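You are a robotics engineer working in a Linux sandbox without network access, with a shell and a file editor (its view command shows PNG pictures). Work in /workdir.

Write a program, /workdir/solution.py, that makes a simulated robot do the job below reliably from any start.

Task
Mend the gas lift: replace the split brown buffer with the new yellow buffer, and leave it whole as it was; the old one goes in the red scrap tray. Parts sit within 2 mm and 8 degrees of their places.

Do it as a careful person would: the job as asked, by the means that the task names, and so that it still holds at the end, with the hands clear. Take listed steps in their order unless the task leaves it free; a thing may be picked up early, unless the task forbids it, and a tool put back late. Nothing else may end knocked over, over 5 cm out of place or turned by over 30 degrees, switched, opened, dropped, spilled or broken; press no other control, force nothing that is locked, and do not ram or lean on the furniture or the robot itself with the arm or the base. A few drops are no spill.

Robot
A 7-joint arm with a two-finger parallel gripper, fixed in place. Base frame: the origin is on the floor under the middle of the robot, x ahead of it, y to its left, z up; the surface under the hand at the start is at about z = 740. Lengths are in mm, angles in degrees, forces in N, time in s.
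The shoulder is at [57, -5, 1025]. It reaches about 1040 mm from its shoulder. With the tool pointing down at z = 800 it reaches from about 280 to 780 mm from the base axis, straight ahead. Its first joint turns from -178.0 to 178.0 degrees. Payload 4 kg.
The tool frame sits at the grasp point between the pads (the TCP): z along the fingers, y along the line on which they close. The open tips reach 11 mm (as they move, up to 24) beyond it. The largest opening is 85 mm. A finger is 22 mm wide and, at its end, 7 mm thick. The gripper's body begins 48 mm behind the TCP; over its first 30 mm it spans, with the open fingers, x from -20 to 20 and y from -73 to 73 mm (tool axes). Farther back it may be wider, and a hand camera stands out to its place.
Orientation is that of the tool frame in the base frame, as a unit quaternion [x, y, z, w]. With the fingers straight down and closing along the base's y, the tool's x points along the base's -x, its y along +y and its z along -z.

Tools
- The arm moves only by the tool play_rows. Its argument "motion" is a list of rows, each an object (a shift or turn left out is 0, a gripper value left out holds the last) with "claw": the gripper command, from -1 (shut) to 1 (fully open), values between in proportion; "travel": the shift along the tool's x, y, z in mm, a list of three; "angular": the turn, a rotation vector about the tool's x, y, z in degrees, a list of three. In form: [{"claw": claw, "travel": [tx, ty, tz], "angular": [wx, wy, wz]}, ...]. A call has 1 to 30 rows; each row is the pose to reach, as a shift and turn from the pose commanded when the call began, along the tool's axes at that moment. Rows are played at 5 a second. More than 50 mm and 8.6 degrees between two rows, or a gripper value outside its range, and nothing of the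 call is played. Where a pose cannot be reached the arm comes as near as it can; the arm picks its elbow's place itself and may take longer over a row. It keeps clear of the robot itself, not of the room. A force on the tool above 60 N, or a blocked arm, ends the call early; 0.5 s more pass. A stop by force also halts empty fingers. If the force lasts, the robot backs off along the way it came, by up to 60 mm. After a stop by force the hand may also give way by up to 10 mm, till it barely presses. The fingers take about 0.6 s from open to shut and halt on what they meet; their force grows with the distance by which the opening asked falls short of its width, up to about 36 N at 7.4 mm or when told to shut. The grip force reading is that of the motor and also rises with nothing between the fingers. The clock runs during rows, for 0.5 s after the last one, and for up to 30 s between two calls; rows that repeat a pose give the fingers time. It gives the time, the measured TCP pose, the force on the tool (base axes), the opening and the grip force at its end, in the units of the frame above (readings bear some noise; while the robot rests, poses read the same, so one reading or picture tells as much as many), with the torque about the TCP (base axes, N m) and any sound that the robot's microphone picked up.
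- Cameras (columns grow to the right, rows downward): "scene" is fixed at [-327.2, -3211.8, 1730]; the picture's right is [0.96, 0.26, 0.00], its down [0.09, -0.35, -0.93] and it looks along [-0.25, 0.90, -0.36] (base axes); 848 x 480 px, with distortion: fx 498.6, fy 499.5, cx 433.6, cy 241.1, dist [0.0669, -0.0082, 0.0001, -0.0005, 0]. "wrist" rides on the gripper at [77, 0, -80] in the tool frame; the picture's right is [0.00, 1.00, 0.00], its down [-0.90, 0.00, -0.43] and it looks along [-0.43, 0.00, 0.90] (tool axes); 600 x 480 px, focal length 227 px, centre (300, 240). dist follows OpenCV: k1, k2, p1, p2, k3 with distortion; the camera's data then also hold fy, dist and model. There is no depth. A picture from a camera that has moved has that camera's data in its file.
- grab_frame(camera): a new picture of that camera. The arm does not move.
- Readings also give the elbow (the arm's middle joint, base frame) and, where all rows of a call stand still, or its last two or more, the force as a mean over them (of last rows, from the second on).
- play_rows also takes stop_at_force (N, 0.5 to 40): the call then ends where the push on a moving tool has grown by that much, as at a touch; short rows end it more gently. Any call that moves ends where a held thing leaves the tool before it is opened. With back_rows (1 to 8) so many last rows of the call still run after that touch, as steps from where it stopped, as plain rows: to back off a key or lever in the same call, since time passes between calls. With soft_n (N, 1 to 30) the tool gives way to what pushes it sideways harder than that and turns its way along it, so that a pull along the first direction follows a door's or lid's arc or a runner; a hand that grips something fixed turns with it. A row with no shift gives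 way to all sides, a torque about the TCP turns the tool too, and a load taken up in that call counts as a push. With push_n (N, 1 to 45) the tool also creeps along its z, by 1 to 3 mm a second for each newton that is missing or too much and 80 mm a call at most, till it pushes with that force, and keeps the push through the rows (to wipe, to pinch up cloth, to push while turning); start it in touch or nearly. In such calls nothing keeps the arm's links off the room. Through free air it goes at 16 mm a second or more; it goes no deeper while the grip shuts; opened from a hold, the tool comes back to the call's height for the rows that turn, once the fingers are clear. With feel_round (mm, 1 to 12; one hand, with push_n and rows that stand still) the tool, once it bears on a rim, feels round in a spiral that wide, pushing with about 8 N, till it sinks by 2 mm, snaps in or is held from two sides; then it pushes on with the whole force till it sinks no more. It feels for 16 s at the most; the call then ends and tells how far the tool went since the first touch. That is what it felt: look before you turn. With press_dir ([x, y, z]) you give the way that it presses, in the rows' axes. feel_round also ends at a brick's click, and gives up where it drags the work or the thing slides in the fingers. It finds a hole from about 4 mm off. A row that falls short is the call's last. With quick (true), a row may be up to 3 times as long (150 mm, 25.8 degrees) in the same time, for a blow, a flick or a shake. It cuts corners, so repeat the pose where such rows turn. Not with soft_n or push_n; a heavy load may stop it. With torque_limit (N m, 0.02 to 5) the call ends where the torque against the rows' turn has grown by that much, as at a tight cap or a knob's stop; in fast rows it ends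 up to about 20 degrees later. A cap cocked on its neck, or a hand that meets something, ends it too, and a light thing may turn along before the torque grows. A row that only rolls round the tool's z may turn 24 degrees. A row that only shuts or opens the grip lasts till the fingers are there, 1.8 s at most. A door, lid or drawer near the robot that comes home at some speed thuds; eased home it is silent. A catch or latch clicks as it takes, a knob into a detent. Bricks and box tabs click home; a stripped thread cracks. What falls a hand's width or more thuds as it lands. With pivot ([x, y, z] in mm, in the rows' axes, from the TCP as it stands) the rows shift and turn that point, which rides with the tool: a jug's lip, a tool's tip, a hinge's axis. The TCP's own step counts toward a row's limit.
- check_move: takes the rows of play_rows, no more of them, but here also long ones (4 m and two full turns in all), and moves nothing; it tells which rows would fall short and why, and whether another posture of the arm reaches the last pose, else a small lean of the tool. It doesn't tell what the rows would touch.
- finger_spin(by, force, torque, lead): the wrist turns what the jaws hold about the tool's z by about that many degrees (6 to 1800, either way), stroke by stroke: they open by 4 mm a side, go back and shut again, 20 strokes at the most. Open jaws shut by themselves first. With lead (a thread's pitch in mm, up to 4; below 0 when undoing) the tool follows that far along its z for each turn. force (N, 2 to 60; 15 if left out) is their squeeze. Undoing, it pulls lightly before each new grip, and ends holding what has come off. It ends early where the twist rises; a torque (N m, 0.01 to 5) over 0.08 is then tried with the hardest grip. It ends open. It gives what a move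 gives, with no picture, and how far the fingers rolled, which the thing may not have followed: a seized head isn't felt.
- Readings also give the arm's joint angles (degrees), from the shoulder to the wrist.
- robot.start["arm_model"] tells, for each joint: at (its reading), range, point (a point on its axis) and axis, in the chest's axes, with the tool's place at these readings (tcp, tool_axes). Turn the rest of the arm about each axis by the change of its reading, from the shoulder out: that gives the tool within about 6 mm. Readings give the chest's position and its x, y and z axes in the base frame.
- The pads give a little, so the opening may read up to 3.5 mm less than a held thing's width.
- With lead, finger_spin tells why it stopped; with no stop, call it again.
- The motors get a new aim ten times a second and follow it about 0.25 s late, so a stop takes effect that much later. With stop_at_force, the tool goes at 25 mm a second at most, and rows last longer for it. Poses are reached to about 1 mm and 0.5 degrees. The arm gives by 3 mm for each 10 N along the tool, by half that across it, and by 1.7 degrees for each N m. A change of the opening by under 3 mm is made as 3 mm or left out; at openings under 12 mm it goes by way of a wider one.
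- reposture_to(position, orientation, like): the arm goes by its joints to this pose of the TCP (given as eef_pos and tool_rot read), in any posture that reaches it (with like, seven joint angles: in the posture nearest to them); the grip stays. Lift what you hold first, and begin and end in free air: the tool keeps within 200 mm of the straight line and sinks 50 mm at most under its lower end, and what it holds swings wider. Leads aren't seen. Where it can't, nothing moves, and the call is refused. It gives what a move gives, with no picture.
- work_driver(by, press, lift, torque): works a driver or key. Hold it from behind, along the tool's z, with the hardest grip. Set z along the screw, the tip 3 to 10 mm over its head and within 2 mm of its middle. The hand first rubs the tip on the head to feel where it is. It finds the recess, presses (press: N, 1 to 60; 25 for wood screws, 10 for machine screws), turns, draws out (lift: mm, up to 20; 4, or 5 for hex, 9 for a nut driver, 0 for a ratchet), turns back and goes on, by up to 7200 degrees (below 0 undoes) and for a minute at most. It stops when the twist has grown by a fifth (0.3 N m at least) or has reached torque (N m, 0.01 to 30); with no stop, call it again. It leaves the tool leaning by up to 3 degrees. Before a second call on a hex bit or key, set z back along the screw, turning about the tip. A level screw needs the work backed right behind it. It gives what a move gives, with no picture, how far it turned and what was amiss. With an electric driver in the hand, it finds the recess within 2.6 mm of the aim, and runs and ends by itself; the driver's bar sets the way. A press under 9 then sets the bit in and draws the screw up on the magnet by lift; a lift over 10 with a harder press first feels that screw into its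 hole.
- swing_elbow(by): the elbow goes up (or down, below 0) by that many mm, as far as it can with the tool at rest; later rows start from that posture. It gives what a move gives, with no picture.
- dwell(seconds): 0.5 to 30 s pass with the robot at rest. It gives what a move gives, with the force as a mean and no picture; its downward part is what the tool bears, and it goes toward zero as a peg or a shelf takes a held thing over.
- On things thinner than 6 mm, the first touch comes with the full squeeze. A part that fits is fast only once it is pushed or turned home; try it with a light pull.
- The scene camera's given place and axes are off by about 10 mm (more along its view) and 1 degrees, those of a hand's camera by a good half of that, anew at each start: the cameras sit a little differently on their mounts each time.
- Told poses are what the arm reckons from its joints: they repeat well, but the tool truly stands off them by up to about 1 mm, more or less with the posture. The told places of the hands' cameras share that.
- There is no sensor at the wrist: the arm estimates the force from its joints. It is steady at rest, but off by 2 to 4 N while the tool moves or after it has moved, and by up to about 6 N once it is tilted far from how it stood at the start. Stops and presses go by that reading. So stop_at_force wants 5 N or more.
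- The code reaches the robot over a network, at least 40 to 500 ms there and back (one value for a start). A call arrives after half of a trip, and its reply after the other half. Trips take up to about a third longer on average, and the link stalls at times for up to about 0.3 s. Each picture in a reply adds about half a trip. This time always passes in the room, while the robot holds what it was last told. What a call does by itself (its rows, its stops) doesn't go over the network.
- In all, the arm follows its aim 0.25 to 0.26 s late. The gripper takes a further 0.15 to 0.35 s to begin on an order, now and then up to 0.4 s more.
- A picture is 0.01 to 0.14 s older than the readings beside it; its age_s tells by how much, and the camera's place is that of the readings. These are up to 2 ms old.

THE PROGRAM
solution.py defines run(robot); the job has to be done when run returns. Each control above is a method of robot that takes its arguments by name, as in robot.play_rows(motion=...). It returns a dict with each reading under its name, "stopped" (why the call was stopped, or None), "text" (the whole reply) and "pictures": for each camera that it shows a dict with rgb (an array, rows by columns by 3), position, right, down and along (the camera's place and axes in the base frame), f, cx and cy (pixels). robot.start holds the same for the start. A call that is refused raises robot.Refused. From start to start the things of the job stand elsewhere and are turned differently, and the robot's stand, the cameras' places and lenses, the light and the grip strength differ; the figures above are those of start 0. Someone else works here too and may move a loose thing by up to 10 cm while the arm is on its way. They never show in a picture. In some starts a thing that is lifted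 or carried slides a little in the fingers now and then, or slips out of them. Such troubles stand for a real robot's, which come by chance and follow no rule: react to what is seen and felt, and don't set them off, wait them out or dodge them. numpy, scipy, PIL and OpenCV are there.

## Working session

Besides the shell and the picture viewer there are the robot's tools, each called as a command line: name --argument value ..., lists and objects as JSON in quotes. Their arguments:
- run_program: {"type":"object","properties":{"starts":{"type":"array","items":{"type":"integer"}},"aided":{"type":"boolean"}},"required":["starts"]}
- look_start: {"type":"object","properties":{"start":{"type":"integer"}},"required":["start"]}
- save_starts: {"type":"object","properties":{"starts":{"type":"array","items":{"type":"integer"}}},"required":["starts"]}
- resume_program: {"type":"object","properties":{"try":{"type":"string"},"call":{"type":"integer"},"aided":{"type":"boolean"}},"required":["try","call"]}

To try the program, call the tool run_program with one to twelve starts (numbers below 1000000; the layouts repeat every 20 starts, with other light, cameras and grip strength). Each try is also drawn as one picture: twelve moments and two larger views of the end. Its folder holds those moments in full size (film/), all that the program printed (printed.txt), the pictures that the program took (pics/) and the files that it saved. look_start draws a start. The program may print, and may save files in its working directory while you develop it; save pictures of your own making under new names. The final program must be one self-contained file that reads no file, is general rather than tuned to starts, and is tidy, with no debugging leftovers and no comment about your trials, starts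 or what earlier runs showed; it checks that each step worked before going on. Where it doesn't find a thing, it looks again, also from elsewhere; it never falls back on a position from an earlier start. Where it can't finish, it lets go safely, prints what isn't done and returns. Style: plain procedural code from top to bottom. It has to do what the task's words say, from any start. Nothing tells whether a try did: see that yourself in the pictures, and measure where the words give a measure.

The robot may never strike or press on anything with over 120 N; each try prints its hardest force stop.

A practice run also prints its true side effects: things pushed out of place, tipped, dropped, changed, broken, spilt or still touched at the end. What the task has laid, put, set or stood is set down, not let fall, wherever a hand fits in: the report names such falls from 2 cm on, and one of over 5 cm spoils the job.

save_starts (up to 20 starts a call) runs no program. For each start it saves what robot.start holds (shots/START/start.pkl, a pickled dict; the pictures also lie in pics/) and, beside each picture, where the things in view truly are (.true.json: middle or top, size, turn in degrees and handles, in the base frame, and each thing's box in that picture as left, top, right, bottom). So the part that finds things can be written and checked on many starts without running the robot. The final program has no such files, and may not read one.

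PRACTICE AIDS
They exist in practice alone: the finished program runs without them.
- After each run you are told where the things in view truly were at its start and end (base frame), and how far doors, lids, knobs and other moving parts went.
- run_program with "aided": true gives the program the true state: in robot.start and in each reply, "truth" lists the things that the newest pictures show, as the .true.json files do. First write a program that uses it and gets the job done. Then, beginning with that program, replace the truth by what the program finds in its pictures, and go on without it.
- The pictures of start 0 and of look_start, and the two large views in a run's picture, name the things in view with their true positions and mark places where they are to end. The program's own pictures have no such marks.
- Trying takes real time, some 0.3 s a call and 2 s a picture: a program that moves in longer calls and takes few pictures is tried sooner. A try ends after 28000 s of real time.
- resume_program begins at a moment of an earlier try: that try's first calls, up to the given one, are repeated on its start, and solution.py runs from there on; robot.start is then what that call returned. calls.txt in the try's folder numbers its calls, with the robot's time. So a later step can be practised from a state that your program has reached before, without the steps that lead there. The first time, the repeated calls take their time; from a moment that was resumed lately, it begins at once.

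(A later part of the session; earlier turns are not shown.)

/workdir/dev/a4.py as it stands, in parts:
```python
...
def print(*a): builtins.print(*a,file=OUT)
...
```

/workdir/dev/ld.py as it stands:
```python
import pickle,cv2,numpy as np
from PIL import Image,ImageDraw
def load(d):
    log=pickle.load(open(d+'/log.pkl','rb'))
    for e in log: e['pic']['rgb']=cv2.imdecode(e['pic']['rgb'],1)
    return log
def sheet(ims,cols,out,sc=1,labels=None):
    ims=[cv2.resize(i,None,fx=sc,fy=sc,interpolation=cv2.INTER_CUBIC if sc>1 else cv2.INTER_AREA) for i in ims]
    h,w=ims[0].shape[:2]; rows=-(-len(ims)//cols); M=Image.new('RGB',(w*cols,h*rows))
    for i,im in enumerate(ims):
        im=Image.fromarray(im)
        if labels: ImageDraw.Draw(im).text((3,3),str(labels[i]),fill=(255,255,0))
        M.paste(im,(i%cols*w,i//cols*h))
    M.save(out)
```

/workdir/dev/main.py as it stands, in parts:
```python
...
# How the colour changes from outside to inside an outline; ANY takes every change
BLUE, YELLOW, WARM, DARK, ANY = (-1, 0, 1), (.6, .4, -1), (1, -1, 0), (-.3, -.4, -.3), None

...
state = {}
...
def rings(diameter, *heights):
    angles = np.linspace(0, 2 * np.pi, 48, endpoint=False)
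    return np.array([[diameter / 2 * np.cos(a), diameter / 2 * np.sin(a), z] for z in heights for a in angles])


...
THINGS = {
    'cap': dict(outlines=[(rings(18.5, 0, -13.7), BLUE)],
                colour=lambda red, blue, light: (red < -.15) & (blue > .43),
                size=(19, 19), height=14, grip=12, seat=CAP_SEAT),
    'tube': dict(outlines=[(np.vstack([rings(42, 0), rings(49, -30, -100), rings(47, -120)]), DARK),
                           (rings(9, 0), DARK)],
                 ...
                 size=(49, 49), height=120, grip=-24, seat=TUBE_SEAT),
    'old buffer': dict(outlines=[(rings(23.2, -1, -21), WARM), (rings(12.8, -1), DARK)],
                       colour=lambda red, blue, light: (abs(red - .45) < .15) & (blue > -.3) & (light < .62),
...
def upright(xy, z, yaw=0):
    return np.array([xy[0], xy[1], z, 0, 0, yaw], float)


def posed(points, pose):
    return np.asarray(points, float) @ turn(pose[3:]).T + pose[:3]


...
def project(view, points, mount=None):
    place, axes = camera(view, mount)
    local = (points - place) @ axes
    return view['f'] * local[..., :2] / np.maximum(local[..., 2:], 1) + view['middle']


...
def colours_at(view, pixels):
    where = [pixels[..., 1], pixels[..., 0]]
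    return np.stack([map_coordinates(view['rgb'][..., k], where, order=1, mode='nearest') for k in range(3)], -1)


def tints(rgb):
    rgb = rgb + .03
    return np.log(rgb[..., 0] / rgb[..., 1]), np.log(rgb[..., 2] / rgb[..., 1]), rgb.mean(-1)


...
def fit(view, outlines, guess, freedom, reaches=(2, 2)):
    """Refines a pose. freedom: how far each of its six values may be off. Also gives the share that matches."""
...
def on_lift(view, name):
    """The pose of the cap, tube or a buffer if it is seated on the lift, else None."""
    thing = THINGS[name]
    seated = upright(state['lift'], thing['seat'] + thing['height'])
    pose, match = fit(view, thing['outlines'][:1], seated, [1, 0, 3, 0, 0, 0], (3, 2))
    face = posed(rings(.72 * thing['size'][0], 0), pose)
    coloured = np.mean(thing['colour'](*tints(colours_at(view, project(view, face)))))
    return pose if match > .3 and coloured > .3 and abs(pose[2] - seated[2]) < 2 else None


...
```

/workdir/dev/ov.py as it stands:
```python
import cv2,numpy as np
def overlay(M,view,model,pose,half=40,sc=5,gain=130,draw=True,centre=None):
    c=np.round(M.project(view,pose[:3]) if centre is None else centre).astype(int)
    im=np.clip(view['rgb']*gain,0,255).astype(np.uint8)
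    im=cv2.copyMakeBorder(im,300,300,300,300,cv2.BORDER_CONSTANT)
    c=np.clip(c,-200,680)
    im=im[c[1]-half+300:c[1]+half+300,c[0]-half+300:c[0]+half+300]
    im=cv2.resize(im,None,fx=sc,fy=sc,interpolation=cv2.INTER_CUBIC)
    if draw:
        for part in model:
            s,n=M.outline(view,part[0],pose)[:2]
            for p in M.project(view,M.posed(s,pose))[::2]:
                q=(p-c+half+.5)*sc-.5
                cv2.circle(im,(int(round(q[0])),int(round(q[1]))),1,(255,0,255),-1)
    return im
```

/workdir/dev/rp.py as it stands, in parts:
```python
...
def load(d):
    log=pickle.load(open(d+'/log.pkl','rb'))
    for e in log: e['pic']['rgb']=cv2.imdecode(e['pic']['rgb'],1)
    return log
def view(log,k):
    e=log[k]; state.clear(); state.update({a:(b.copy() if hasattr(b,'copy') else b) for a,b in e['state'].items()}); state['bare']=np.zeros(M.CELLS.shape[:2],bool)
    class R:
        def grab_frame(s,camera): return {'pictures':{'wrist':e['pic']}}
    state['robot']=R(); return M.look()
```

```bash
cd /workdir; cat dev/wrap.py; cat dev/rp.py; ls runs/017_start3; cat runs/017_start3/log.txt | cut -c1-220 | tail -150
```

```text
# ======== development logging
import io as _io, pickle as _pk, traceback as _tb, sys as _sys, time as _time
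_L={}
def _p(*a): print(*a,file=_L['out'])
def _r(v): return np.round(np.asarray(v,float),2).tolist() if v is not None else None
def _who():
    f=_sys._getframe(2); n=[]
    while f is not None and len(n)<6:
        if not f.f_code.co_name.startswith(('_','<')) and f.f_code.co_name not in('play','persist','run','look') and f.f_globals is globals(): n.append(f.f_code.co_name)
        f=f.f_back
    return '/'.join(n[::-1])
class _Robot:
    def __init__(s,r): s.r=r; s.start=r.start; s.Refused=r.Refused
    def __getattr__(s,k):
        def call(**kw):
            r=getattr(s.r,k)(**kw)
            if k=='grab_frame':
                pic=dict(r['pictures']['wrist']); pic['rgb']=cv2.imencode('.jpg',pic['rgb'],[cv2.IMWRITE_JPEG_QUALITY,98,cv2.IMWRITE_JPEG_SAMPLING_FACTOR,cv2.IMWRITE_JPEG_SAMPLING_FACTOR_444])[1]
                st={a:(b.copy() if hasattr(b,'copy') else b) for a,b in state.items() if a not in('robot','bare')}
                _L['log'].append(dict(tag=_who(),pic=pic,state=st,truth=r.get('truth'))); _p('PIC',len(_L['log'])-1,_who())
            elif k!='check_move':
                ex={a:b for a,b in r.items() if a=='heard' or 'reach' in a}
                _p(' ',_who(),r['t'],r['eef_pos'],'F',r['wrist_force'],'w',r['gripper_width'],'g',r['grip_force'],(r['stopped'] or '')[:60],ex or '')
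            return r
        return call
def _trace(name,fmt):
    f=globals()[name]
    def _g(*a,**k):
        r=f(*a,**k); _p('   >',name,fmt(a,r)); return r
    globals()[name]=_g
_fit0=fit
def fit(*a,**k):
    r=_fit0(*a,**k); _L['q'].append(round(float(r[1]),2)); return r
def _q():
    q=_L['q'][-8:]; _L['q']=[]; return q
_trace('on_lift',lambda a,r:(a[1],None if r is None else _r(r[:3]-[*state['lift'],0]),_q()))
_trace('recognise',lambda a,r:(a[1],r,_r(state['at'].get(a[1])),_q()))
_trace('pile_at',lambda a,r:(r[0],None if r[1] is None else _r(r[1][:2]-a[1][:2]),_q()))
_trace('held_pose',lambda a,r:(state['held'],_r(r[:3]),'grasp',_r(state['axes']@state['grasp']),_q()))
_trace('take',lambda a,r:(a[0],'grasp',_r(state['axes']@state['grasp']),'vs',_r(a[1][:3]-state['tcp']),_q()))
_trace('calibrate',lambda a,r:(r,len(a[0]),_r(state['mount']),_r(state['lift']),_r(state['tcp from camera']),_q()))
_trace('free_spot',lambda a,r:_r(r))
_trace('clear_yaw',lambda a,r:(_r(a[0]),r))
def _init(s,*a):
    Exception.__init__(s,*a); _p('!!',type(s).__name__,*a); print('!!',type(s).__name__,*a)
Setback.__init__=_init; Unfinished.__init__=_init
_run=run
def run(robot):
    _L.update(out=_io.StringIO(),log=[],q=[]); t=_time.process_time()
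    try: _run(_Robot(robot))
    except Exception: print(_tb.format_exc()[-1500:]); _p(_tb.format_exc())
    _p('cpu',_time.process_time()-t)
    _L['log'][-1]['bare']=state['bare']
    _pk.dump(_L['log'],open('log.pkl','wb')); open('log.txt','w').write(_L['out'].getvalue())
"""replay helper: views from a dev log"""
import sys,pickle,cv2,numpy as np; sys.path.insert(0,'/workdir/dev')
import main as M
from main import state
from ld import sheet
from ov import overlay
from scipy.spatial.transform import Rotation
np.set_printoptions(precision=2,suppress=True,linewidth=200)
def load(d):
    log=pickle.load(open(d+'/log.pkl','rb'))
    for e in log: e['pic']['rgb']=cv2.imdecode(e['pic']['rgb'],1)
    return log
def view(log,k):
    e=log[k]; state.clear(); state.update({a:(b.copy() if hasattr(b,'copy') else b) for a,b in e['state'].items()}); state['bare']=np.zeros(M.CELLS.shape[:2],bool)
    class R:
        def grab_frame(s,camera): return {'pictures':{'wrist':e['pic']}}
    state['robot']=R(); return M.look()
calls.txt
film
film.png
log.pkl
log.txt
pics
printed.txt
solution.py
   > held_pose ('tube', [605.32, 149.23, 1060.6], 'grasp', [0.08, 0.06, 24.29], [0.74])
  thread_on_peg/come_over_peg/come_over/carry/travel/move 104.4 [575.3, 306.4, 1036.1] F [-0.3, 0.4, -1.7] w 48.8 g 33.8  
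PIC 16 take_tube_off/thread_on_peg/come_over_peg/come_over
   > recognise ('board', True, [575.19, 358.58, 754.0, 0.0, 0.0, 0.07], [0.72])
  take_tube_off/thread_on_peg/come_over_peg/come_over/move 106.7 [575.3, 303.8, 888.9] F [0.7, 0.7, -2.8] w 48.8 g 33.7  
PIC 17 take_tube_off/thread_on_peg/come_over_peg/come_over
   > recognise ('board', True, [575.08, 360.05, 754.0, 0.0, 0.0, 0.05], [0.65])
PIC 18 take_tube_off/thread_on_peg/thread
   > held_pose ('tube', [575.07, 302.9, 913.76], 'grasp', [0.08, 0.09, 24.29], [0.76])
   > recognise ('board', True, [575.07, 360.04, 754.0, 0.0, 0.0, 0.04], [0.65])
  take_tube_off/thread_on_peg/thread/move 108.6 [575.6, 306.2, 879.3] F [0.1, 0.6, -1.9] w 48.8 g 33.7  
PIC 19 take_tube_off/thread_on_peg/thread
   > held_pose ('tube', [575.28, 305.43, 903.71], 'grasp', [0.08, 0.08, 24.29], [0.74])
   > recognise ('board', True, [575.14, 359.86, 754.0, 0.0, 0.0, 0.04], [0.61])
  take_tube_off/thread_on_peg/thread/move 110.0 [574.9, 305.0, 877.6] F [-0.2, 0.4, -1.4] w 48.8 g 33.7  
PIC 20 take_tube_off/thread_on_peg/thread
   > held_pose ('tube', [575.14, 304.32, 902.53], 'grasp', [0.08, 0.08, 24.29], [0.72])
   > recognise ('board', True, [575.33, 359.61, 754.0, 0.0, 0.0, 0.05], [0.61])
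  take_tube_off/thread_on_peg/thread/move 114.3 [575.7, 305.8, 850.0] F [-0.4, 0.4, 1.2] w 48.8 g 33.7  
PIC 21 take_tube_off/thread_on_peg/thread
   > held_pose ('tube', [575.7, 305.14, 874.39], 'grasp', [0.08, 0.06, 24.29], [0.68])
  take_tube_off/thread_on_peg/thread/release/set_fingers 116.4 [575.5, 305.4, 848.4] F [0.6, -0.1, 1.2] w 67.6 g 0.2  {'heard': 'thud'}
  take_tube_off 118.2 [575.6, 305.6, 848.7] F [0.6, 0.0, 1.2] w 67.6 g 0.0  
  park_tube/fetch/set_fingers 119.3 [575.6, 305.6, 848.7] F [0.5, 0.0, 1.2] w 67.6 g 0.0  
   > clear_yaw ([575.38, 304.61, 850.0], -90)
  park_tube/fetch/come_over/travel/move 121.1 [575.2, 305.3, 975.3] F [0.9, -0.1, -0.8] w 67.6 g 0.0  
  park_tube/fetch/come_over/travel/move 122.1 [575.4, 305.4, 974.8] F [1.0, -0.1, -0.8] w 67.6 g 0.1  
PIC 22 park_tube/fetch/come_over
   > recognise ('tube', True, [575.63, 304.57, 874.0, 0.0, 0.0, 0.0], [0.31, 0.03, 0.55, 0.14, 0.3, 0.76, 0.13])
   > clear_yaw ([575.63, 304.57, 850.0], -90)
  park_tube/fetch/come_over/move 124.0 [576.6, 305.2, 919.8] F [0.9, 0.5, 0.9] w 67.6 g 0.0  
PIC 23 park_tube/fetch/come_over
   > recognise ('tube', True, [575.37, 304.68, 874.0, 0.0, 0.0, 0.0], [0.27, 0.34, 0.24, 0.75])
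  park_tube/fetch/take/move 128.1 [575.4, 305.7, 849.4] F [1.0, -0.2, 0.0] w 67.6 g 0.0  
  park_tube/fetch/take/set_fingers 130.2 [575.5, 305.7, 849.8] F [1.1, -0.2, 0.0] w 48.8 g 34.2  
PIC 24 park_tube/fetch/take
   > take ('tube', 'grasp', [0.02, -0.69, 24.08], 'vs', [-0.01, -0.18, 24.08], [0.72])
   > free_spot [420.0, 300.0]
  park_tube/park/carry/travel/move 132.0 [574.6, 305.8, 889.7] F [1.1, -0.7, -4.3] w 48.8 g 33.7  
  park_tube/park/carry/travel/move 134.1 [420.3, 300.0, 891.1] F [0.1, -0.8, -2.8] w 48.8 g 33.8  
  park_tube/park/set_down/move 135.2 [420.9, 300.2, 850.5] F [1.1, 1.1, -1.6] w 48.8 g 33.7  
  park_tube/park/set_down/move 138.3 [420.7, 299.6, 836.0] F [1.1, 1.2, -2.0] w 48.8 g 33.7 stopped in row 11: the force on the tool changed by as much  
  park_tube/park/set_down/release/set_fingers 139.7 [420.8, 299.7, 836.1] F [1.1, 1.2, 0.6] w 67.6 g 0.1  
  park_tube/park/move 141.1 [420.7, 299.8, 915.6] F [1.4, 0.0, -0.4] w 67.6 g 0.0  
PIC 25 park_tube/park
   > recognise ('tube', True, [420.67, 298.41, 860.0, 0.0, 0.0, 0.0], [0.77, 0.13, 0.31, 0.13])
  take_bearing_off/pile_on_lift/look_at_lift/travel/move 142.8 [420.3, 300.3, 974.8] F [0.2, 0.1, 0.7] w 67.6 g 0.1  
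  take_bearing_off/pile_on_lift/look_at_lift/travel/move 145.2 [606.8, 148.8, 974.6] F [0.6, 0.1, 0.3] w 42.4 g 0.1  
  take_bearing_off/pile_on_lift/look_at_lift/move 146.4 [605.1, 149.2, 960.6] F [1.5, 0.0, 0.3] w 42.4 g 0.0  
PIC 26 take_bearing_off/pile_on_lift/look_at_lift
   > pile_at (('washer', 'cage'), [-0.43, -0.2], [0.54, 0.87, 0.62, 0.63, 0.88])
  take_bearing_off/take/move 149.7 [605.8, 149.6, 913.6] F [1.1, -0.5, 1.2] w 42.4 g 0.1  
  take_bearing_off/take/set_fingers 151.8 [605.6, 149.7, 914.4] F [1.2, -0.5, 1.3] w 23.6 g 33.9  
PIC 27 take_bearing_off/take
   > take (('washer', 'cage'), 'grasp', [0.07, 0.4, -7.79], 'vs', [-0.25, 0.2, -7.79], [0.82])
  take_bearing_off/move 154.2 [605.4, 149.5, 952.6] F [1.0, 0.1, 0.4] w 23.6 g 34.1  
  thread_on_peg/come_over_peg/come_over/carry/travel/move 155.2 [605.2, 149.7, 964.0] F [1.2, -0.5, 0.3] w 23.6 g 34.0  
  thread_on_peg/come_over_peg/come_over/carry/travel/move 157.7 [575.4, 359.8, 963.9] F [0.7, 0.7, -0.6] w 23.6 g 34.0  
PIC 28 take_bearing_off/park_pile/thread_on_peg/come_over_peg/come_over
   > recognise ('board', True, [574.81, 366.2, 754.0, 0.0, 0.0, -0.13], [0.99])
  take_bearing_off/park_pile/thread_on_peg/come_over_peg/come_over/move 160.0 [575.3, 367.7, 817.8] F [-0.2, 0.3, 0.2] w 23.6 g 33.8  
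PIC 29 take_bearing_off/park_pile/thread_on_peg/come_over_peg/come_over
   > recognise ('board', True, [574.98, 366.38, 754.0, 0.0, 0.0, -0.12], [0.67])
PIC 30 take_bearing_off/park_pile/thread_on_peg/thread
   > held_pose (('washer', 'cage'), [574.87, 366.94, 810.67], 'grasp', [0.05, 0.23, -7.79], [0.85])
   > recognise ('board', True, [575.06, 366.36, 754.0, 0.0, 0.0, -0.1], [0.64])
  take_bearing_off/park_pile/thread_on_peg/thread/move 162.1 [574.7, 367.1, 797.2] F [0.7, 0.2, 1.4] w 23.6 g 34.2  
PIC 31 take_bearing_off/park_pile/thread_on_peg/thread
   > held_pose (('washer', 'cage'), [574.86, 365.93, 789.54], 'grasp', [0.04, 0.18, -7.79], [0.82])
   > recognise ('board', True, [575.28, 366.19, 754.0, 0.0, 0.0, -0.13], [0.58])
  take_bearing_off/park_pile/thread_on_peg/thread/move 163.6 [574.9, 367.1, 797.4] F [0.7, 0.2, 0.8] w 23.6 g 33.8  
PIC 32 take_bearing_off/park_pile/thread_on_peg/thread
   > held_pose (('washer', 'cage'), [574.84, 366.04, 789.54], 'grasp', [0.03, 0.19, -7.79], [0.83])
   > recognise ('board', True, [575.27, 366.25, 754.0, 0.0, 0.0, -0.19], [0.56])
  take_bearing_off/park_pile/thread_on_peg/thread/move 165.1 [575.8, 367.5, 796.2] F [0.3, 0.0, -0.1] w 23.6 g 33.8  
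PIC 33 take_bearing_off/park_pile/thread_on_peg/thread
   > held_pose (('washer', 'cage'), [575.57, 366.67, 788.65], 'grasp', [0.05, 0.23, -7.79], [0.84])
   > recognise ('board', True, [575.14, 366.35, 754.0, 0.0, 0.0, -0.15], [0.6])
  take_bearing_off/park_pile/thread_on_peg/thread/move 166.6 [575.5, 367.1, 797.8] F [0.5, -0.4, 0.0] w 23.6 g 33.5  
PIC 34 take_bearing_off/park_pile/thread_on_peg/thread
   > held_pose (('washer', 'cage'), [575.51, 366.5, 790.16], 'grasp', [0.07, 0.18, -7.79], [0.8])
   > recognise ('board', True, [575.14, 366.31, 754.0, 0.0, 0.0, -0.12], [0.59])
  take_bearing_off/park_pile/thread_on_peg/thread/move 168.2 [575.3, 366.5, 796.8] F [0.6, -0.5, 0.3] w 23.6 g 33.7  
  take_bearing_off/park_pile/thread_on_peg/thread/move 171.1 [575.8, 366.9, 780.3] F [0.1, -0.5, 3.7] w 23.6 g 33.2  
PIC 35 take_bearing_off/park_pile/thread_on_peg/thread
   > held_pose (('washer', 'cage'), [575.61, 366.35, 772.4], 'grasp', [0.05, 0.17, -7.79], [0.85])
  take_bearing_off/park_pile/thread_on_peg/thread/release/set_fingers 172.9 [575.2, 366.8, 778.1] F [0.9, 0.6, -0.2] w 42.0 g 0.1  
  take_bearing_off/park_pile/move 174.1 [574.9, 366.3, 821.2] F [0.9, 0.2, -0.1] w 41.6 g 0.0  
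PIC 36 take_bearing_off/park_pile
   > pile_at (('washer', 'cage'), [0.47, -0.15], [0.58, 0.86, 0.56, 0.7, 0.85])
  take_bearing_off/pile_on_lift/look_at_lift/travel/move 176.8 [574.3, 366.8, 975.4] F [1.0, -0.3, 0.4] w 42.0 g 0.0  
  take_bearing_off/pile_on_lift/look_at_lift/travel/move 179.3 [606.3, 149.0, 975.4] F [-0.2, 1.4, 1.0] w 42.0 g 0.0  
  take_bearing_off/pile_on_lift/look_at_lift/move 180.3 [606.1, 149.4, 959.8] F [1.0, 0.1, 0.2] w 42.0 g 0.1  
PIC 37 take_bearing_off/pile_on_lift/look_at_lift
   > pile_at ((), None, [0.16, 0.1, 0.23, 0.08, 0.17])
  scrap_old_buffer/fetch/look_at_lift/travel/move 181.9 [606.2, 149.2, 974.9] F [0.6, -0.4, -0.8] w 41.6 g 0.1  
  scrap_old_buffer/fetch/look_at_lift/travel/move 182.9 [605.0, 149.5, 974.6] F [0.8, 0.3, -0.2] w 42.0 g 0.0  
  scrap_old_buffer/fetch/look_at_lift/move 183.9 [605.9, 149.2, 960.9] F [1.2, -0.7, 0.3] w 41.6 g 0.1  
PIC 38 scrap_old_buffer/fetch/look_at_lift
   > on_lift ('old buffer', None, [0.24])
  scrap_old_buffer/fetch/set_fingers 185.3 [606.0, 148.9, 960.4] F [1.3, -0.8, 0.1] w 41.6 g 0.0  
   > clear_yaw ([605.7, 149.18, 879.0], -180)
  scrap_old_buffer/fetch/come_over/travel/move 186.4 [605.9, 148.9, 974.7] F [0.8, -0.4, 0.2] w 41.6 g 0.0  
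  scrap_old_buffer/fetch/come_over/travel/move 191.5 [606.3, 149.2, 975.0] F [0.3, 0.5, 0.3] w 41.6 g 0.2  
PIC 39 scrap_old_buffer/fetch/come_over
   > recognise ('old buffer', False, [605.7, 149.18, 872.0, 0.0, 0.0, 0.0], [0.3, 0.32])
  scrap_old_buffer/fetch/come_over/search_for/travel/move 193.7 [606.0, 148.9, 1070.4] F [0.4, -0.9, -0.3] w 42.0 g 0.2  
  scrap_old_buffer/fetch/come_over/search_for/travel/move 198.7 [605.5, 59.4, 1070.9] F [0.7, -0.4, 0.6] w 42.0 g 0.1  
PIC 40 scrap_old_buffer/fetch/come_over/search_for
   > recognise ('old buffer', False, [605.7, 149.18, 872.0, 0.0, 0.0, 0.0], [0.4, 0.4])
  scrap_old_buffer/fetch/come_over/search_for/travel/move 200.8 [606.2, -39.5, 1070.4] F [0.0, 0.1, 0.9] w 41.6 g 0.0  
PIC 41 scrap_old_buffer/fetch/come_over/search_for
   > recognise ('old buffer', False, [605.7, 149.18, 872.0, 0.0, 0.0, 0.0], [0.05, 0.05])
  scrap_old_buffer/fetch/come_over/search_for/travel/move 202.5 [559.6, -59.4, 1070.1] F [0.1, 0.3, 0.7] w 41.6 g 0.0  
PIC 42 scrap_old_buffer/fetch/come_over/search_for
   > recognise ('old buffer', False, [605.7, 149.18, 872.0, 0.0, 0.0, 0.0], [])
  scrap_old_buffer/fetch/come_over/search_for/travel/move 204.9 [560.2, 61.3, 1070.3] F [-0.1, -0.3, -0.1] w 42.0 g 0.0  
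PIC 43 scrap_old_buffer/fetch/come_over/search_for
   > recognise ('old buffer', False, [605.7, 149.18, 872.0, 0.0, 0.0, 0.0], [0.29, 0.33])
  scrap_old_buffer/fetch/come_over/search_for/travel/move 207.2 [560.3, 181.0, 1070.3] F [0.3, 0.6, 0.4] w 41.6 g 0.0  
PIC 44 scrap_old_buffer/fetch/come_over/search_for
   > recognise ('old buffer', False, [605.7, 149.18, 872.0, 0.0, 0.0, 0.0], [0.37, 0.34])
  scrap_old_buffer/fetch/come_over/search_for/travel/move 209.7 [539.7, 301.3, 1070.3] F [-0.1, 0.0, 0.5] w 41.6 g 0.0  
PIC 45 scrap_old_buffer/fetch/come_over/search_for
   > recognise ('old buffer', False, [605.7, 149.18, 872.0, 0.0, 0.0, 0.0], [])
  scrap_old_buffer/fetch/come_over/search_for/travel/move 212.3 [420.4, 420.5, 1070.2] F [0.3, -0.4, 0.4] w 41.6 g 0.2  
PIC 46 scrap_old_buffer/fetch/come_over/search_for
   > recognise ('old buffer', False, [605.7, 149.18, 872.0, 0.0, 0.0, 0.0], [])
  scrap_old_buffer/fetch/come_over/search_for/travel/move 215.2 [420.1, 200.4, 1070.8] F [0.1, -0.7, -0.1] w 41.6 g 0.0  
PIC 47 scrap_old_buffer/fetch/come_over/search_for
   > recognise ('old buffer', False, [605.7, 149.18, 872.0, 0.0, 0.0, 0.0], [0.39, 0.41])
  scrap_old_buffer/fetch/come_over/search_for/travel/move 218.2 [420.9, -19.5, 1070.3] F [1.5, 0.0, 0.3] w 41.6 g 0.2  
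PIC 48 scrap_old_buffer/fetch/come_over/search_for
   > recognise ('old buffer', False, [605.7, 149.18, 872.0, 0.0, 0.0, 0.0], [0.29, 0.18])
  scrap_old_buffer/fetch/come_over/search_for/travel/move 221.2 [419.9, -239.2, 1070.2] F [0.4, -0.4, 1.3] w 41.6 g 0.1  
PIC 49 scrap_old_buffer/fetch/come_over/search_for
   > recognise ('old buffer', False, [605.7, 149.18, 872.0, 0.0, 0.0, 0.0], [])
  scrap_old_buffer/fetch/come_over/search_for/travel/move 224.0 [620.8, -279.1, 1069.9] F [0.2, 0.6, 0.7] w 42.0 g 0.1  
PIC 50 scrap_old_buffer/fetch/come_over/search_for
   > recognise ('old buffer', False, [605.7, 149.18, 872.0, 0.0, 0.0, 0.0], [])
  scrap_old_buffer/fetch/come_over/search_for/travel/move 226.7 [700.2, -118.8, 1070.3] F [1.0, -0.3, -0.3] w 41.6 g 0.1  
PIC 51 scrap_old_buffer/fetch/come_over/search_for
   > recognise ('old buffer', False, [605.7, 149.18, 872.0, 0.0, 0.0, 0.0], [0.18, 0.17])
  scrap_old_buffer/fetch/come_over/search_for/travel/move 230.0 [700.4, 60.1, 1070.4] F [0.5, -1.1, -0.8] w 42.0 g 0.0  
PIC 52 scrap_old_buffer/fetch/come_over/search_for
   > recognise ('old buffer', False, [605.7, 149.18, 872.0, 0.0, 0.0, 0.0], [0.27, 0.28])
!! Unfinished old buffer is nowhere to be seen
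  let_go_safely/back_off/set_fingers 232.8 [700.7, 61.2, 1070.5] F [0.7, -0.4, -0.4] w 56.8 g 0.0  
  let_go_safely/back_off/move 233.8 [700.7, 61.1, 1070.4] F [0.8, -0.5, -0.4] w 56.8 g 0.0  
cpu 4.0598151950000005
```

```bash
cd /workdir; sed -n 325,497p dev/main.py; cat dev/ov.py
```

```text
                 if abs(support(name, pose) - base) < 5]
    found = [(match, pose) for pose, match in found if match >= .5]
    if found:
        state['at'][name] = max(found, key=lambda entry: entry[0])[1]
    return bool(found)


def pile_at(view, xy, seat, play, expected):
    """Which discs lie on the pin or a peg (with this much play round it), and their pose."""
    best, best_match, best_pose = (), .5, None
    span = np.linspace(-play, play, 7)
    for discs in PILES:
        outlines = THINGS[discs]['outlines']
        guess = best_shift(view, outlines, upright(xy, seat + THINGS[discs]['height']), grid(span, span, [0]))
        pose, match = fit(view, outlines, guess, [play, play, 0, 0, 0, 0])
        brass = np.mean(tints(colours_at(view, project(view, posed(rings(21, 0)[:25], pose))))[1]) < -.28
        match += .1 * (discs == expected)
        if brass == (discs[-1] == 'cage') and gap(pose, xy) < play + .7 and match > best_match:
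            best, best_match, best_pose = discs, match, pose
    return best, best_pose


def held_pose(view):
    """Where the held part is now. It is measured afresh if it has slid in the fingers."""
    outlines = THINGS[state['held']]['outlines']
    if state['held'] == ('washer',):
        bore = rings(8.5, 0)
        bore[:, 2] = 2 * bore[:, 1] / 8.5 - 1
        outlines = outlines + [(bore, ANY)]
    expected = np.append(state['tcp'] + state['axes'] @ state['grasp'], [0, 0, 0])
    pose, match = fit(view, outlines, expected, [1, 1, 0, 0, 0, 0], (3, 2))
    if match < .4 or abs(pose[1] - expected[1]) > .7:
        guess = best_shift(view, outlines, expected, grid([0], np.arange(-3, 3.1, 1), np.arange(-14, 30, .5)))
        slid, slid_match = fit(view, outlines, guess, [1, 2, 8, 0, 0, 0], (3, 2, 2))
        pose = slid if slid_match > .45 else expected
    state['grasp'] = state['axes'].T @ (pose[:3] - state['tcp'])
    return pose


# ---------------------------------------------------------------- motion

def attitude(position, yaw):
    """The tool's axes: pointing down, and leaning outward only as far as the reach demands."""
    axes = turn([0, 0, yaw]) @ DOWN @ state['tilt']
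    hinge = np.array([position[1], -position[0], 0]) / np.hypot(position[0], position[1])
    leans = np.arange(45., -1, -1)
    stretch = np.linalg.norm(position - WRIST * turn(leans[:, None] * hinge) @ axes[:, 2] - SHOULDER, axis=1)
    return turn(np.interp(REACH, stretch, leans) * hinge) @ axes


def play(rows, axes, **options):
    """Plays rows that end with these tool axes, and checks that the held part is still there."""
    reply = state['robot'].play_rows(motion=rows, **options)
    state['tcp'], state['width'] = np.array(reply['eef_pos'], float), reply['gripper_width']
    measured = Rotation.from_quat(reply['tool_rot']).as_matrix()
    state['axes'] = axes if np.linalg.norm(turn_between(axes, measured)) < 1.5 else measured
    if state['held'] and (state['width'] < THINGS[state['held']]['size'][0] - 6
                          or 'left the tool' in (reply['stopped'] or '')):
        name, state['held'] = state['held'], None
        state['at'][name] = upright(state['tcp'], TABLE + THINGS[name]['height'])
        raise Setback(f'{name} slipped out of the fingers')
    if reply['stopped'] and not options:
        raise Unfinished(f"the arm was stopped: {reply['stopped']}")
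    return reply


def move(xy=None, z=None, yaw=None, opening=None, pace=None, force=None):
    """Goes straight to a place: smoothly, or at pace mm a row. With force, tells whether a touch stopped it."""
    start = state['tcp']
    goal = np.append(start[:2] if xy is None else xy[:2], start[2] if z is None else z)
    start_yaw, yaw = state['yaw'], state['yaw'] if yaw is None else yaw
    residue = turn_between(attitude(start, start_yaw), state['axes'])

    def pose_at(share):
        position = start + share * (goal - start)
        return position, attitude(position, start_yaw + share * (yaw - start_yaw)) @ turn(residue * (1 - share))

    shares = np.linspace(0, 1, 25)
    path = [pose_at(share) for share in shares]
    effort = np.cumsum([0] + [max(np.linalg.norm(b[0] - a[0]) / (pace or 30),
                                  np.linalg.norm(turn_between(a[1], b[1])) / 4.5, 1e-6)
                              for a, b in zip(path, path[1:])])
    steps = np.linspace(0, 1, int(effort[-1]) + 2)
    steps = steps if pace else (1 - np.cos(np.pi * steps)) / 2
    path = [pose_at(share) for share in np.interp(steps * effort[-1], effort, shares)]
    claw = {} if opening is None else {'claw': opening / 42.5 - 1}
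    options = {'stop_at_force': force} if force else {}
    state['yaw'] = yaw
    for first in range(0, len(path) - 1, 24):
        (origin, axes), stretch = path[first], path[first + 1:first + 25]
        rows = [dict(travel=(axes.T @ (position - origin)).tolist(), angular=turn_between(axes, tool).tolist(), **claw)
                for position, tool in stretch]
        if play(rows, stretch[-1][1], **options)['stopped']:
            return True
    return False


def set_fingers(opening):
    play([{'claw': opening / 42.5 - 1}], state['axes'])


def hang():
    """How far the fingers or the held part reach below the TCP."""
    if not state['held']:
        return TIPS
    return max(TIPS, THINGS[state['held']]['height'] - (state['axes'] @ state['grasp'])[2])


def travel(xy, z=CRUISE, yaw=HOME_YAW, opening=None):
    """Goes up, across and down."""
    if state['tcp'][2] < z - 3:
        move(z=z)
    move(xy, max(z, state['tcp'][2]), yaw, opening)
    if state['tcp'][2] > z + 3:
        move(z=z)


def carry(xy, yaw=HOME_YAW):
    """Takes the held part across, just over what stands near the way."""
    way = np.linspace(state['tcp'][:2], xy[:2], 30)
    tall = [(state['lift'], PIN_TIP)] + [(pose, pose[2]) for pose in state['at'].values()]
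    top = max([PEG_TIP] + [z for place, z in tall if gap(way, place).min() < 130])
    travel(xy, top + 16 + hang(), yaw)


def obstacles(but=None):
    """[x, y, top] of the taken cells. What is neither bare table nor a known thing counts as tall."""
    known = [(upright(state['lift'], TUBE_SEAT), (100, 100)), (upright(state['lift'], PIN_TIP), (30, 30))]
    known += [(pose, THINGS[name]['size']) for name, pose in state['at'].items()]
    unknown = ~state['bare']
    tops = np.zeros(unknown.shape)
    for pose, size in known:
        unknown &= ~covers(pose, size, CELLS, 30)
        if pose is not state['at'].get(but):
            tops = np.maximum(tops, covers(pose, size, CELLS, 3) * pose[2])
    tops[binary_opening(unknown)] = HIGH
    return np.column_stack([CELLS[tops > 0], tops[tops > 0]])


def clear_yaw(tcp, but=None):
    """The yaw that keeps the hand and its camera clearest of everything when the TCP is here."""
    bearing = np.degrees(np.arctan2(tcp[1], tcp[0]))
    if attitude(tcp, HOME_YAW)[2, 2] > -np.cos(np.radians(8)):
        return bearing - 180
    near = obstacles(but)
    near = near[gap(near, tcp) < 170]

    def crowding(yaw):
        hand = (tcp + HAND @ attitude(tcp, yaw).T)[:, None]
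        room = np.where(near[:, 2] > hand[..., 2] - 10, gap(hand, near), np.inf).min(axis=1, initial=np.inf)
        return np.sum(np.maximum(30 - room, 0) ** 2) + 2 * abs(yaw - HOME_YAW)

    return min((yaw for yaw in range(-360, 60, 15) if -310 < yaw - bearing < -30), key=crowding)


def free_spot(near):
    """Bare table within easy reach, with room for the hand, as near to a place as may be."""
    taken = obstacles()
    spots = CELLS[::2, ::2].reshape(-1, 2)
    spots = spots[(gap(spots, (0, 0)) > 380) & (gap(spots, (0, 0)) < 680)]
    room = np.array([gap(taken, spot).min() for spot in spots])
    best = np.argmax(np.minimum(room, 115) - .03 * gap(spots, near))
    if room[best] < 80:
        raise Unfinished('there is no free place on the table')
    return spots[best]


# ---------------------------------------------------------------- finding, taking and placing

def search_for(name):
    """Looks for a thing from high up: at its last place, then from all lookouts."""
    last = state['at'].get(name)
    for xy in ([] if last is None else [last[:2] - (0, 90), last[:2] - (0, 190)]) + LOOKOUTS + MORE_LOOKOUTS:
import cv2,numpy as np
def overlay(M,view,model,pose,half=40,sc=5,gain=130,draw=True,centre=None):
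    c=np.round(M.project(view,pose[:3]) if centre is None else centre).astype(int)
    im=np.clip(view['rgb']*gain,0,255).astype(np.uint8)
    im=cv2.copyMakeBorder(im,300,300,300,300,cv2.BORDER_CONSTANT)
    c=np.clip(c,-200,680)
    im=im[c[1]-half+300:c[1]+half+300,c[0]-half+300:c[0]+half+300]
    im=cv2.resize(im,None,fx=sc,fy=sc,interpolation=cv2.INTER_CUBIC)
    if draw:
        for part in model:
            s,n=M.outline(view,part[0],pose)[:2]
            for p in M.project(view,M.posed(s,pose))[::2]:
                q=(p-c+half+.5)*sc-.5
                cv2.circle(im,(int(round(q[0])),int(round(q[1]))),1,(255,0,255),-1)
    return im
```

```bash
cd /workdir/dev; cat > t1.py <<'E'
from rp import *
log=load('../runs/017_start3')
ims=[]
for k in (38,39,40,44):
    v=view(log,k)
    p=M.upright(state['lift'],872)
    ims.append(overlay(M,v,M.THINGS['old buffer']['outlines'][:1],p,45,5,1.0))
    ims.append(overlay(M,v,[],p,45,5,1.0))
sheet(ims,4,'/tmp/a.png',1)
E
python t1.py; head -60 ../runs/017_start3/log.txt | cut -c1-200
```

```text
  survey 14.2 [560.3, -60.0, 1069.6] F [0.4, 0.2, 1.5] w 85.1 g 0.1  
  survey/move 15.3 [559.9, -59.8, 1070.3] F [1.1, -0.3, 1.0] w 85.1 g 0.1  
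PIC 0 survey
  survey/move 17.5 [559.7, 60.4, 1070.2] F [-0.3, 0.1, 1.2] w 85.1 g 0.1  
PIC 1 survey
  survey/move 19.5 [560.2, 179.7, 1070.1] F [0.2, -0.4, -0.8] w 85.1 g 0.0  
PIC 2 survey
  survey/move 21.9 [539.6, 299.9, 1069.7] F [0.4, -0.5, 0.2] w 85.1 g 0.0  
PIC 3 survey
  survey/travel/move 25.0 [602.3, 48.9, 1070.1] F [0.4, -1.0, -0.1] w 85.1 g 0.0  
  survey/travel/move 26.4 [602.2, 48.8, 999.6] F [0.3, -0.3, 0.0] w 85.1 g 0.1  
PIC 4 survey
  survey/travel/move 30.5 [581.3, 159.9, 999.9] F [1.2, 0.3, 0.3] w 85.1 g 0.1  
  survey/travel/move 31.7 [582.0, 158.9, 964.3] F [0.3, -0.5, 1.6] w 85.1 g 0.1  
PIC 5 survey
  survey/travel/move 36.8 [636.5, 130.2, 965.9] F [0.7, 1.1, -0.2] w 85.1 g 0.0  
PIC 6 survey
  survey/travel/move 42.1 [601.9, 159.1, 965.9] F [0.2, 0.3, 0.9] w 85.1 g 0.0  
PIC 7 survey
  survey/travel/move 43.7 [601.8, 159.4, 1009.2] F [0.6, 0.2, 0.7] w 85.1 g 0.1  
  survey/travel/move 47.1 [552.1, 139.3, 1010.0] F [1.4, 0.3, -0.2] w 85.1 g 0.1  
PIC 8 survey
  survey/travel/move 51.2 [602.0, 159.5, 1010.6] F [-0.5, 0.2, 0.5] w 85.1 g 0.1  
  survey/travel/move 52.4 [601.7, 159.2, 959.2] F [1.7, 0.8, 1.2] w 85.1 g 0.1  
PIC 9 survey
   > calibrate (np.True_, 9, [4.7, 10.12, 3.17, 0.14, -0.41, 0.16], [605.7, 149.18], [0.06, 38.08, 105.21], [1.0, 0.97, 1.0, 1.0, 1.0, 1.0, 1.0, 1.0])
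   > recognise ('board', False, None, [])
   > recognise ('board', False, None, [])
   > recognise ('board', True, [574.8, 360.02, 754.0, 0.0, 0.0, 0.05], [0.54, 0.27])
   > recognise ('tray', True, [725.49, 5.03, 775.0, 0.0, 0.0, 9.7], [0.68, 0.5])
   > recognise ('new buffer', False, None, [])
   > recognise ('new buffer', True, [687.49, 189.87, 762.0, 0.0, 0.0, 0.0], [0.9, 0.82])
  take_cap_off/fetch/look_at_lift/travel/move 54.2 [601.6, 159.4, 975.5] F [0.1, 0.7, 0.2] w 85.1 g 0.0  
  take_cap_off/fetch/look_at_lift/travel/move 56.0 [605.6, 148.7, 975.8] F [0.3, 1.3, 0.6] w 36.9 g 0.1  
  take_cap_off/fetch/look_at_lift/move 57.1 [605.8, 149.0, 960.5] F [0.7, -0.1, 1.5] w 36.9 g 0.1  
PIC 10 take_cap_off/fetch/look_at_lift
   > on_lift ('cap', [0.04, 0.0, 927.05], [1.0])
  take_cap_off/fetch/take/move 59.3 [606.5, 150.8, 938.7] F [0.7, -1.0, 0.3] w 36.9 g 0.0  
  take_cap_off/fetch/take/set_fingers 60.8 [606.0, 150.7, 938.4] F [0.5, -0.9, 0.2] w 18.8 g 34.0  
PIC 11 take_cap_off/fetch/take
   > take ('cap', 'grasp', [0.18, -0.43, -11.6], 'vs', [0.05, -0.69, -11.6], [0.75])
  take_cap_off/move 63.4 [606.3, 151.0, 956.8] F [-0.1, 0.2, -0.1] w 18.8 g 34.1  {'heard': 'pop'}
   > free_spot [440.0, 140.0]
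  take_cap_off/park/carry/travel/move 64.6 [606.2, 151.1, 965.0] F [0.1, 0.2, -1.1] w 18.8 g 33.5  
  take_cap_off/park/carry/travel/move 66.6 [439.4, 139.6, 965.9] F [0.5, 0.1, 0.2] w 18.8 g 33.6  
  take_cap_off/park/set_down/move 68.9 [439.5, 139.7, 781.2] F [-0.2, 0.3, 0.5] w 18.8 g 33.9  
  take_cap_off/park/set_down/move 72.0 [439.6, 139.5, 765.5] F [-0.2, 0.4, 1.7] w 18.8 g 34.0 stopped in row 11: the force on the tool changed by as much  
  take_cap_off/park/set_down/release/set_fingers 73.4 [439.7, 139.6, 765.5] F [0.0, 0.5, 1.1] w 36.9 g 0.1  
  take_cap_off/park/move 74.6 [439.7, 139.4, 809.3] F [0.2, 0.0, 1.0] w 36.9 g 0.1  
PIC 12 take_cap_off/park
   > recognise ('cap', True, [439.46, 138.02, 754.0, 0.0, 0.0, 0.0], [0.96, 0.36])
  take_tube_off/fetch/look_at_lift/travel/move 77.3 [439.0, 139.3, 975.1] F [0.6, -0.1, -0.2] w 36.9 g 0.0  
  take_tube_off/fetch/look_at_lift/travel/move 79.3 [607.0, 149.3, 974.5] F [0.1, 0.0, -0.1] w 66.9 g 0.0  
  take_tube_off/fetch/look_at_lift/move 80.5 [605.2, 149.7, 960.4] F [-0.9, 0.6, 0.2] w 66.9 g 0.1  
PIC 13 take_tube_off/fetch/look_at_lift
   > on_lift ('tube', [0.12, 0.0, 912.35], [0.51])
  take_tube_off/fetch/take/move 84.8 [606.0, 150.4, 888.1] F [1.1, 0.8, 1.6] w 66.9 g 0.1  
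  take_tube_off/fetch/take/set_fingers 86.7 [606.0, 150.3, 887.9] F [1.1, 0.9, 1.6] w 48.8 g 34.0  
PIC 14 take_tube_off/fetch/take
   > take ('tube', 'grasp', [0.08, 0.1, 24.29], 'vs', [-0.04, -0.08, 24.29], [0.44])
```

View /tmp/a.png

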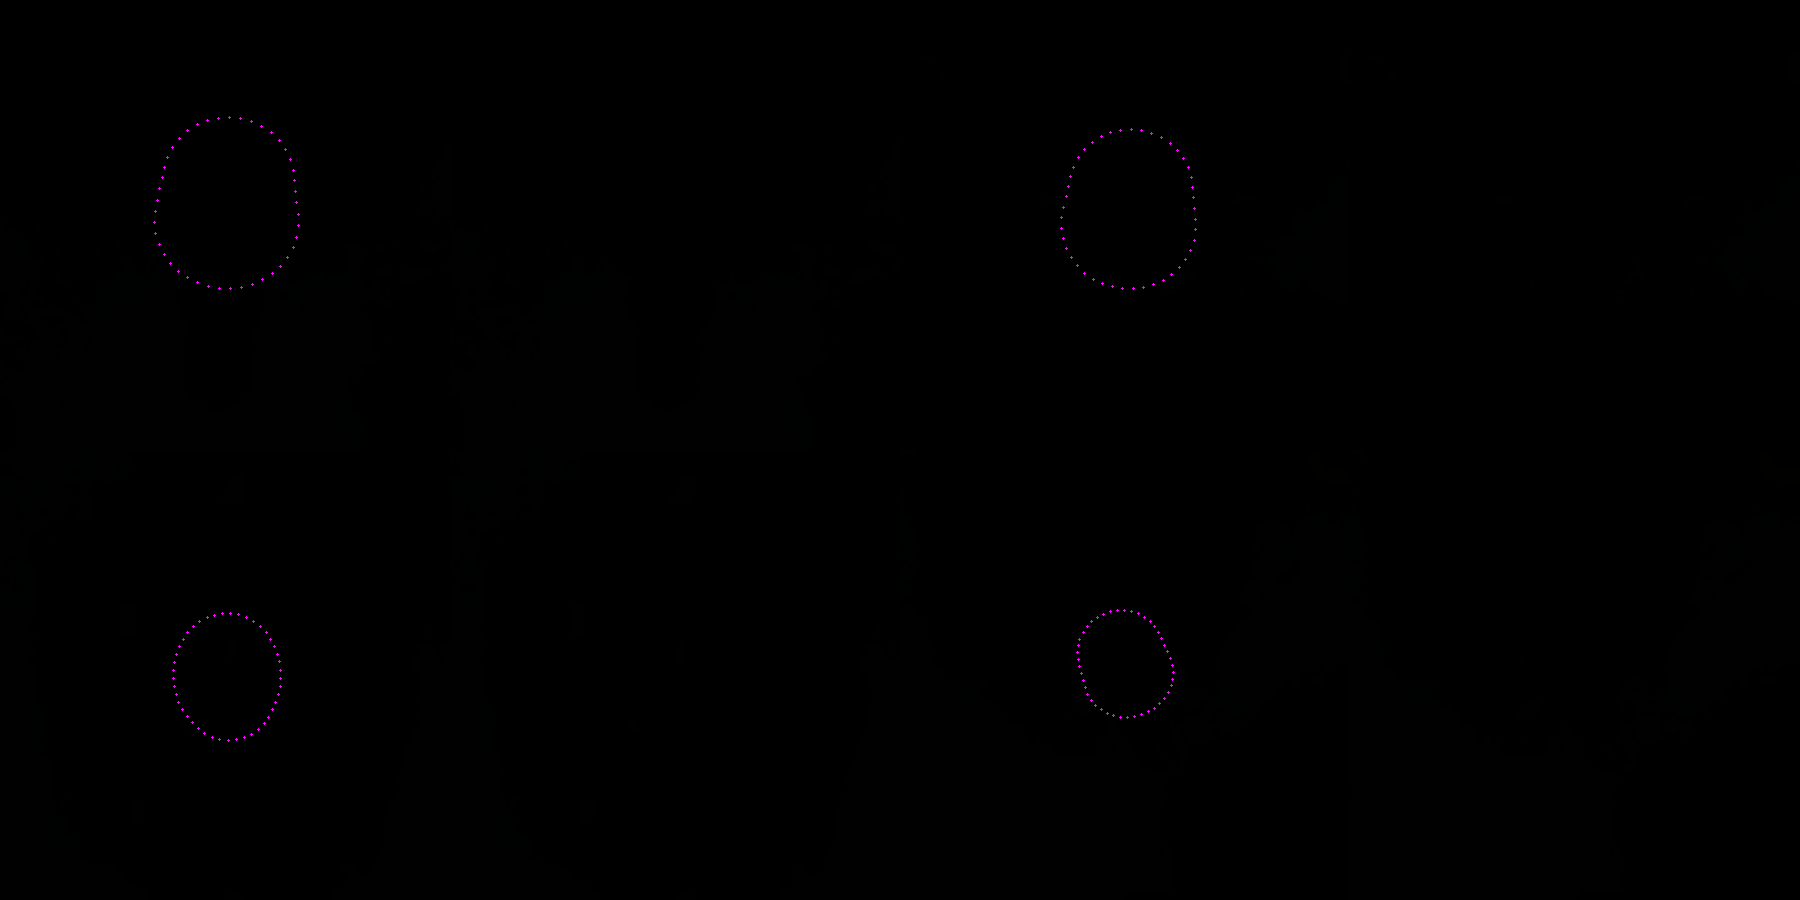

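```bash
cd /workdir/dev; sed -i 's/,5,1.0)/,4,150)/g' t1.py; python t1.py
```

```text
(no output)
```

View /tmp/a.png

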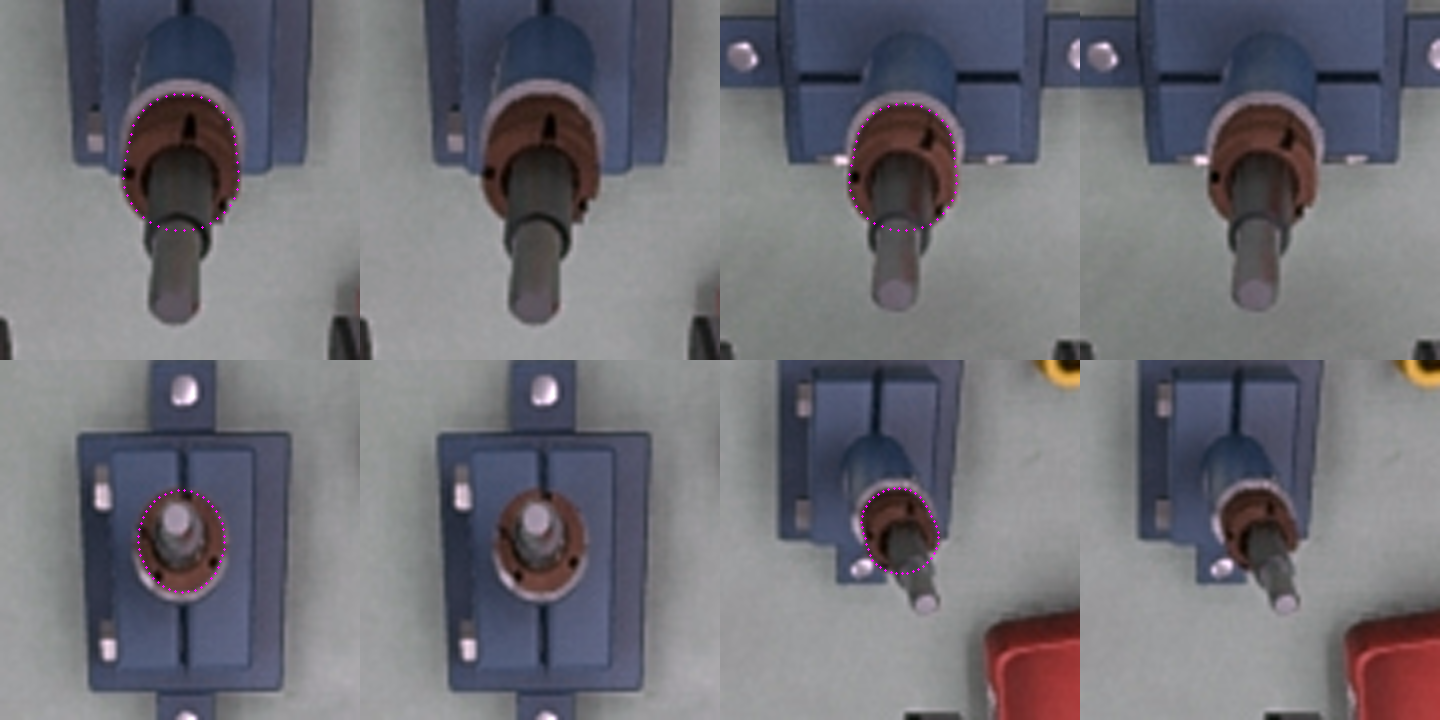

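```bash
cd /workdir/dev; python - <<'E'
import re
s=open('main.py').read()
s=s.replace("BLUE, YELLOW, WARM, DARK, ANY = (-1, 0, 1), (.6, .4, -1), (1, -1, 0), (-.3, -.4, -.3), None",
"BLUE, YELLOW, WARM, BROWN, DARK = (-1, 0, 1), (.6, .4, -1), (1, -1, 0), (.1, -.5, -.6), (-.3, -.4, -.3)\nANY = None")
s=s.replace("(rings(23.2, -1, -21), WARM)","(rings(23.2, -1, -21), BROWN)")
open('main.py','w').write(s)
E
cat > t1.py <<'E'
from rp import *
log=load('../runs/017_start3')
for k in (26,37,38,39,40,44):
    v=view(log,k)
    for name in ('old buffer','new buffer','tube','cap'):
        th=M.THINGS[name]
        seated=M.upright(state['lift'],th['seat']+th['height'])
        pose,m=M.fit(v,th['outlines'][:1],seated,[1,0,3,0,0,0],(3,2))
        face=M.posed(M.rings(.72*th['size'][0],0),pose)
        col=np.mean(th['colour'](*M.tints(M.colours_at(v,M.project(v,face)))))
        print(k,name,pose[:3]-seated[:3],round(m,2),round(col,2))
E
python t1.py; cd ..; cat dev/main.py dev/wrap.py > solution.py; grep -n "" runs/017_start3/calls.txt | sed -n 120,135p
```

```text
26 old buffer [-0.13  0.   -1.32] 0.72 0.56
26 new buffer [ 0.02  0.   -0.25] 0.44 0.19
26 tube [0.18 0.   1.45] 0.09 0.1
26 cap [-0.02  0.    4.08] 0.21 0.0
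37 old buffer [-0.15  0.   -1.45] 0.8 0.67
37 new buffer [ 0.01  0.   -1.01] 0.5 0.0
37 tube [0.84 0.   1.22] 0.07 0.08
37 cap [-0.12  0.   -1.05] 0.02 0.0
38 old buffer [-0.17  0.   -0.22] 0.85 0.69
38 new buffer [-0.01  0.    0.1 ] 0.5 0.0
38 tube [0.53 0.   1.26] 0.07 0.08
38 cap [-0.04  0.   -1.15] 0.01 0.0
39 old buffer [0.95 0.   3.27] 0.86 0.69
39 new buffer [1.03 0.   3.43] 0.62 0.0
39 tube [ 0.9   0.   -0.83] 0.11 0.06
39 cap [ 1.02  0.   -1.04] 0.08 0.0
40 old buffer [-0.32  0.    3.3 ] 0.99 0.79
40 new buffer [-0.28  0.    2.88] 0.94 0.0
40 tube [-1.37  0.    1.54] 0.22 0.02
40 cap [-2.51  0.    0.79] 0.22 0.0
44 old buffer [-0.33  0.   -0.44] 0.87 0.67
44 new buffer [-0.28  0.   -1.81] 0.75 0.0
44 tube [ 0.83  0.   -1.84] 0.13 0.08
44 cap [ 0.73  0.   -5.98] 0.07 0.0
120:120 191.8 s grab_frame
121:121 193.7 s play_rows
122:122 198.7 s play_rows
123:123 198.9 s grab_frame
124:124 200.8 s play_rows
125:125 201.1 s grab_frame
126:126 202.5 s play_rows
127:127 202.8 s grab_frame
128:128 204.9 s play_rows
129:129 205.2 s grab_frame
130:130 207.2 s play_rows
131:131 207.5 s grab_frame
132:132 209.7 s play_rows
133:133 209.9 s grab_frame
134:134 212.3 s play_rows
135:135 212.6 s grab_frame
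```

```bash
cd /workdir; sed -i 's/abs(pose\[2\] - seated\[2\]) < 2 else None/abs(pose[2] - seated[2]) < 3.5 else None/' dev/main.py; cat dev/main.py dev/wrap.py > solution.py
```

```text
(no output)
```

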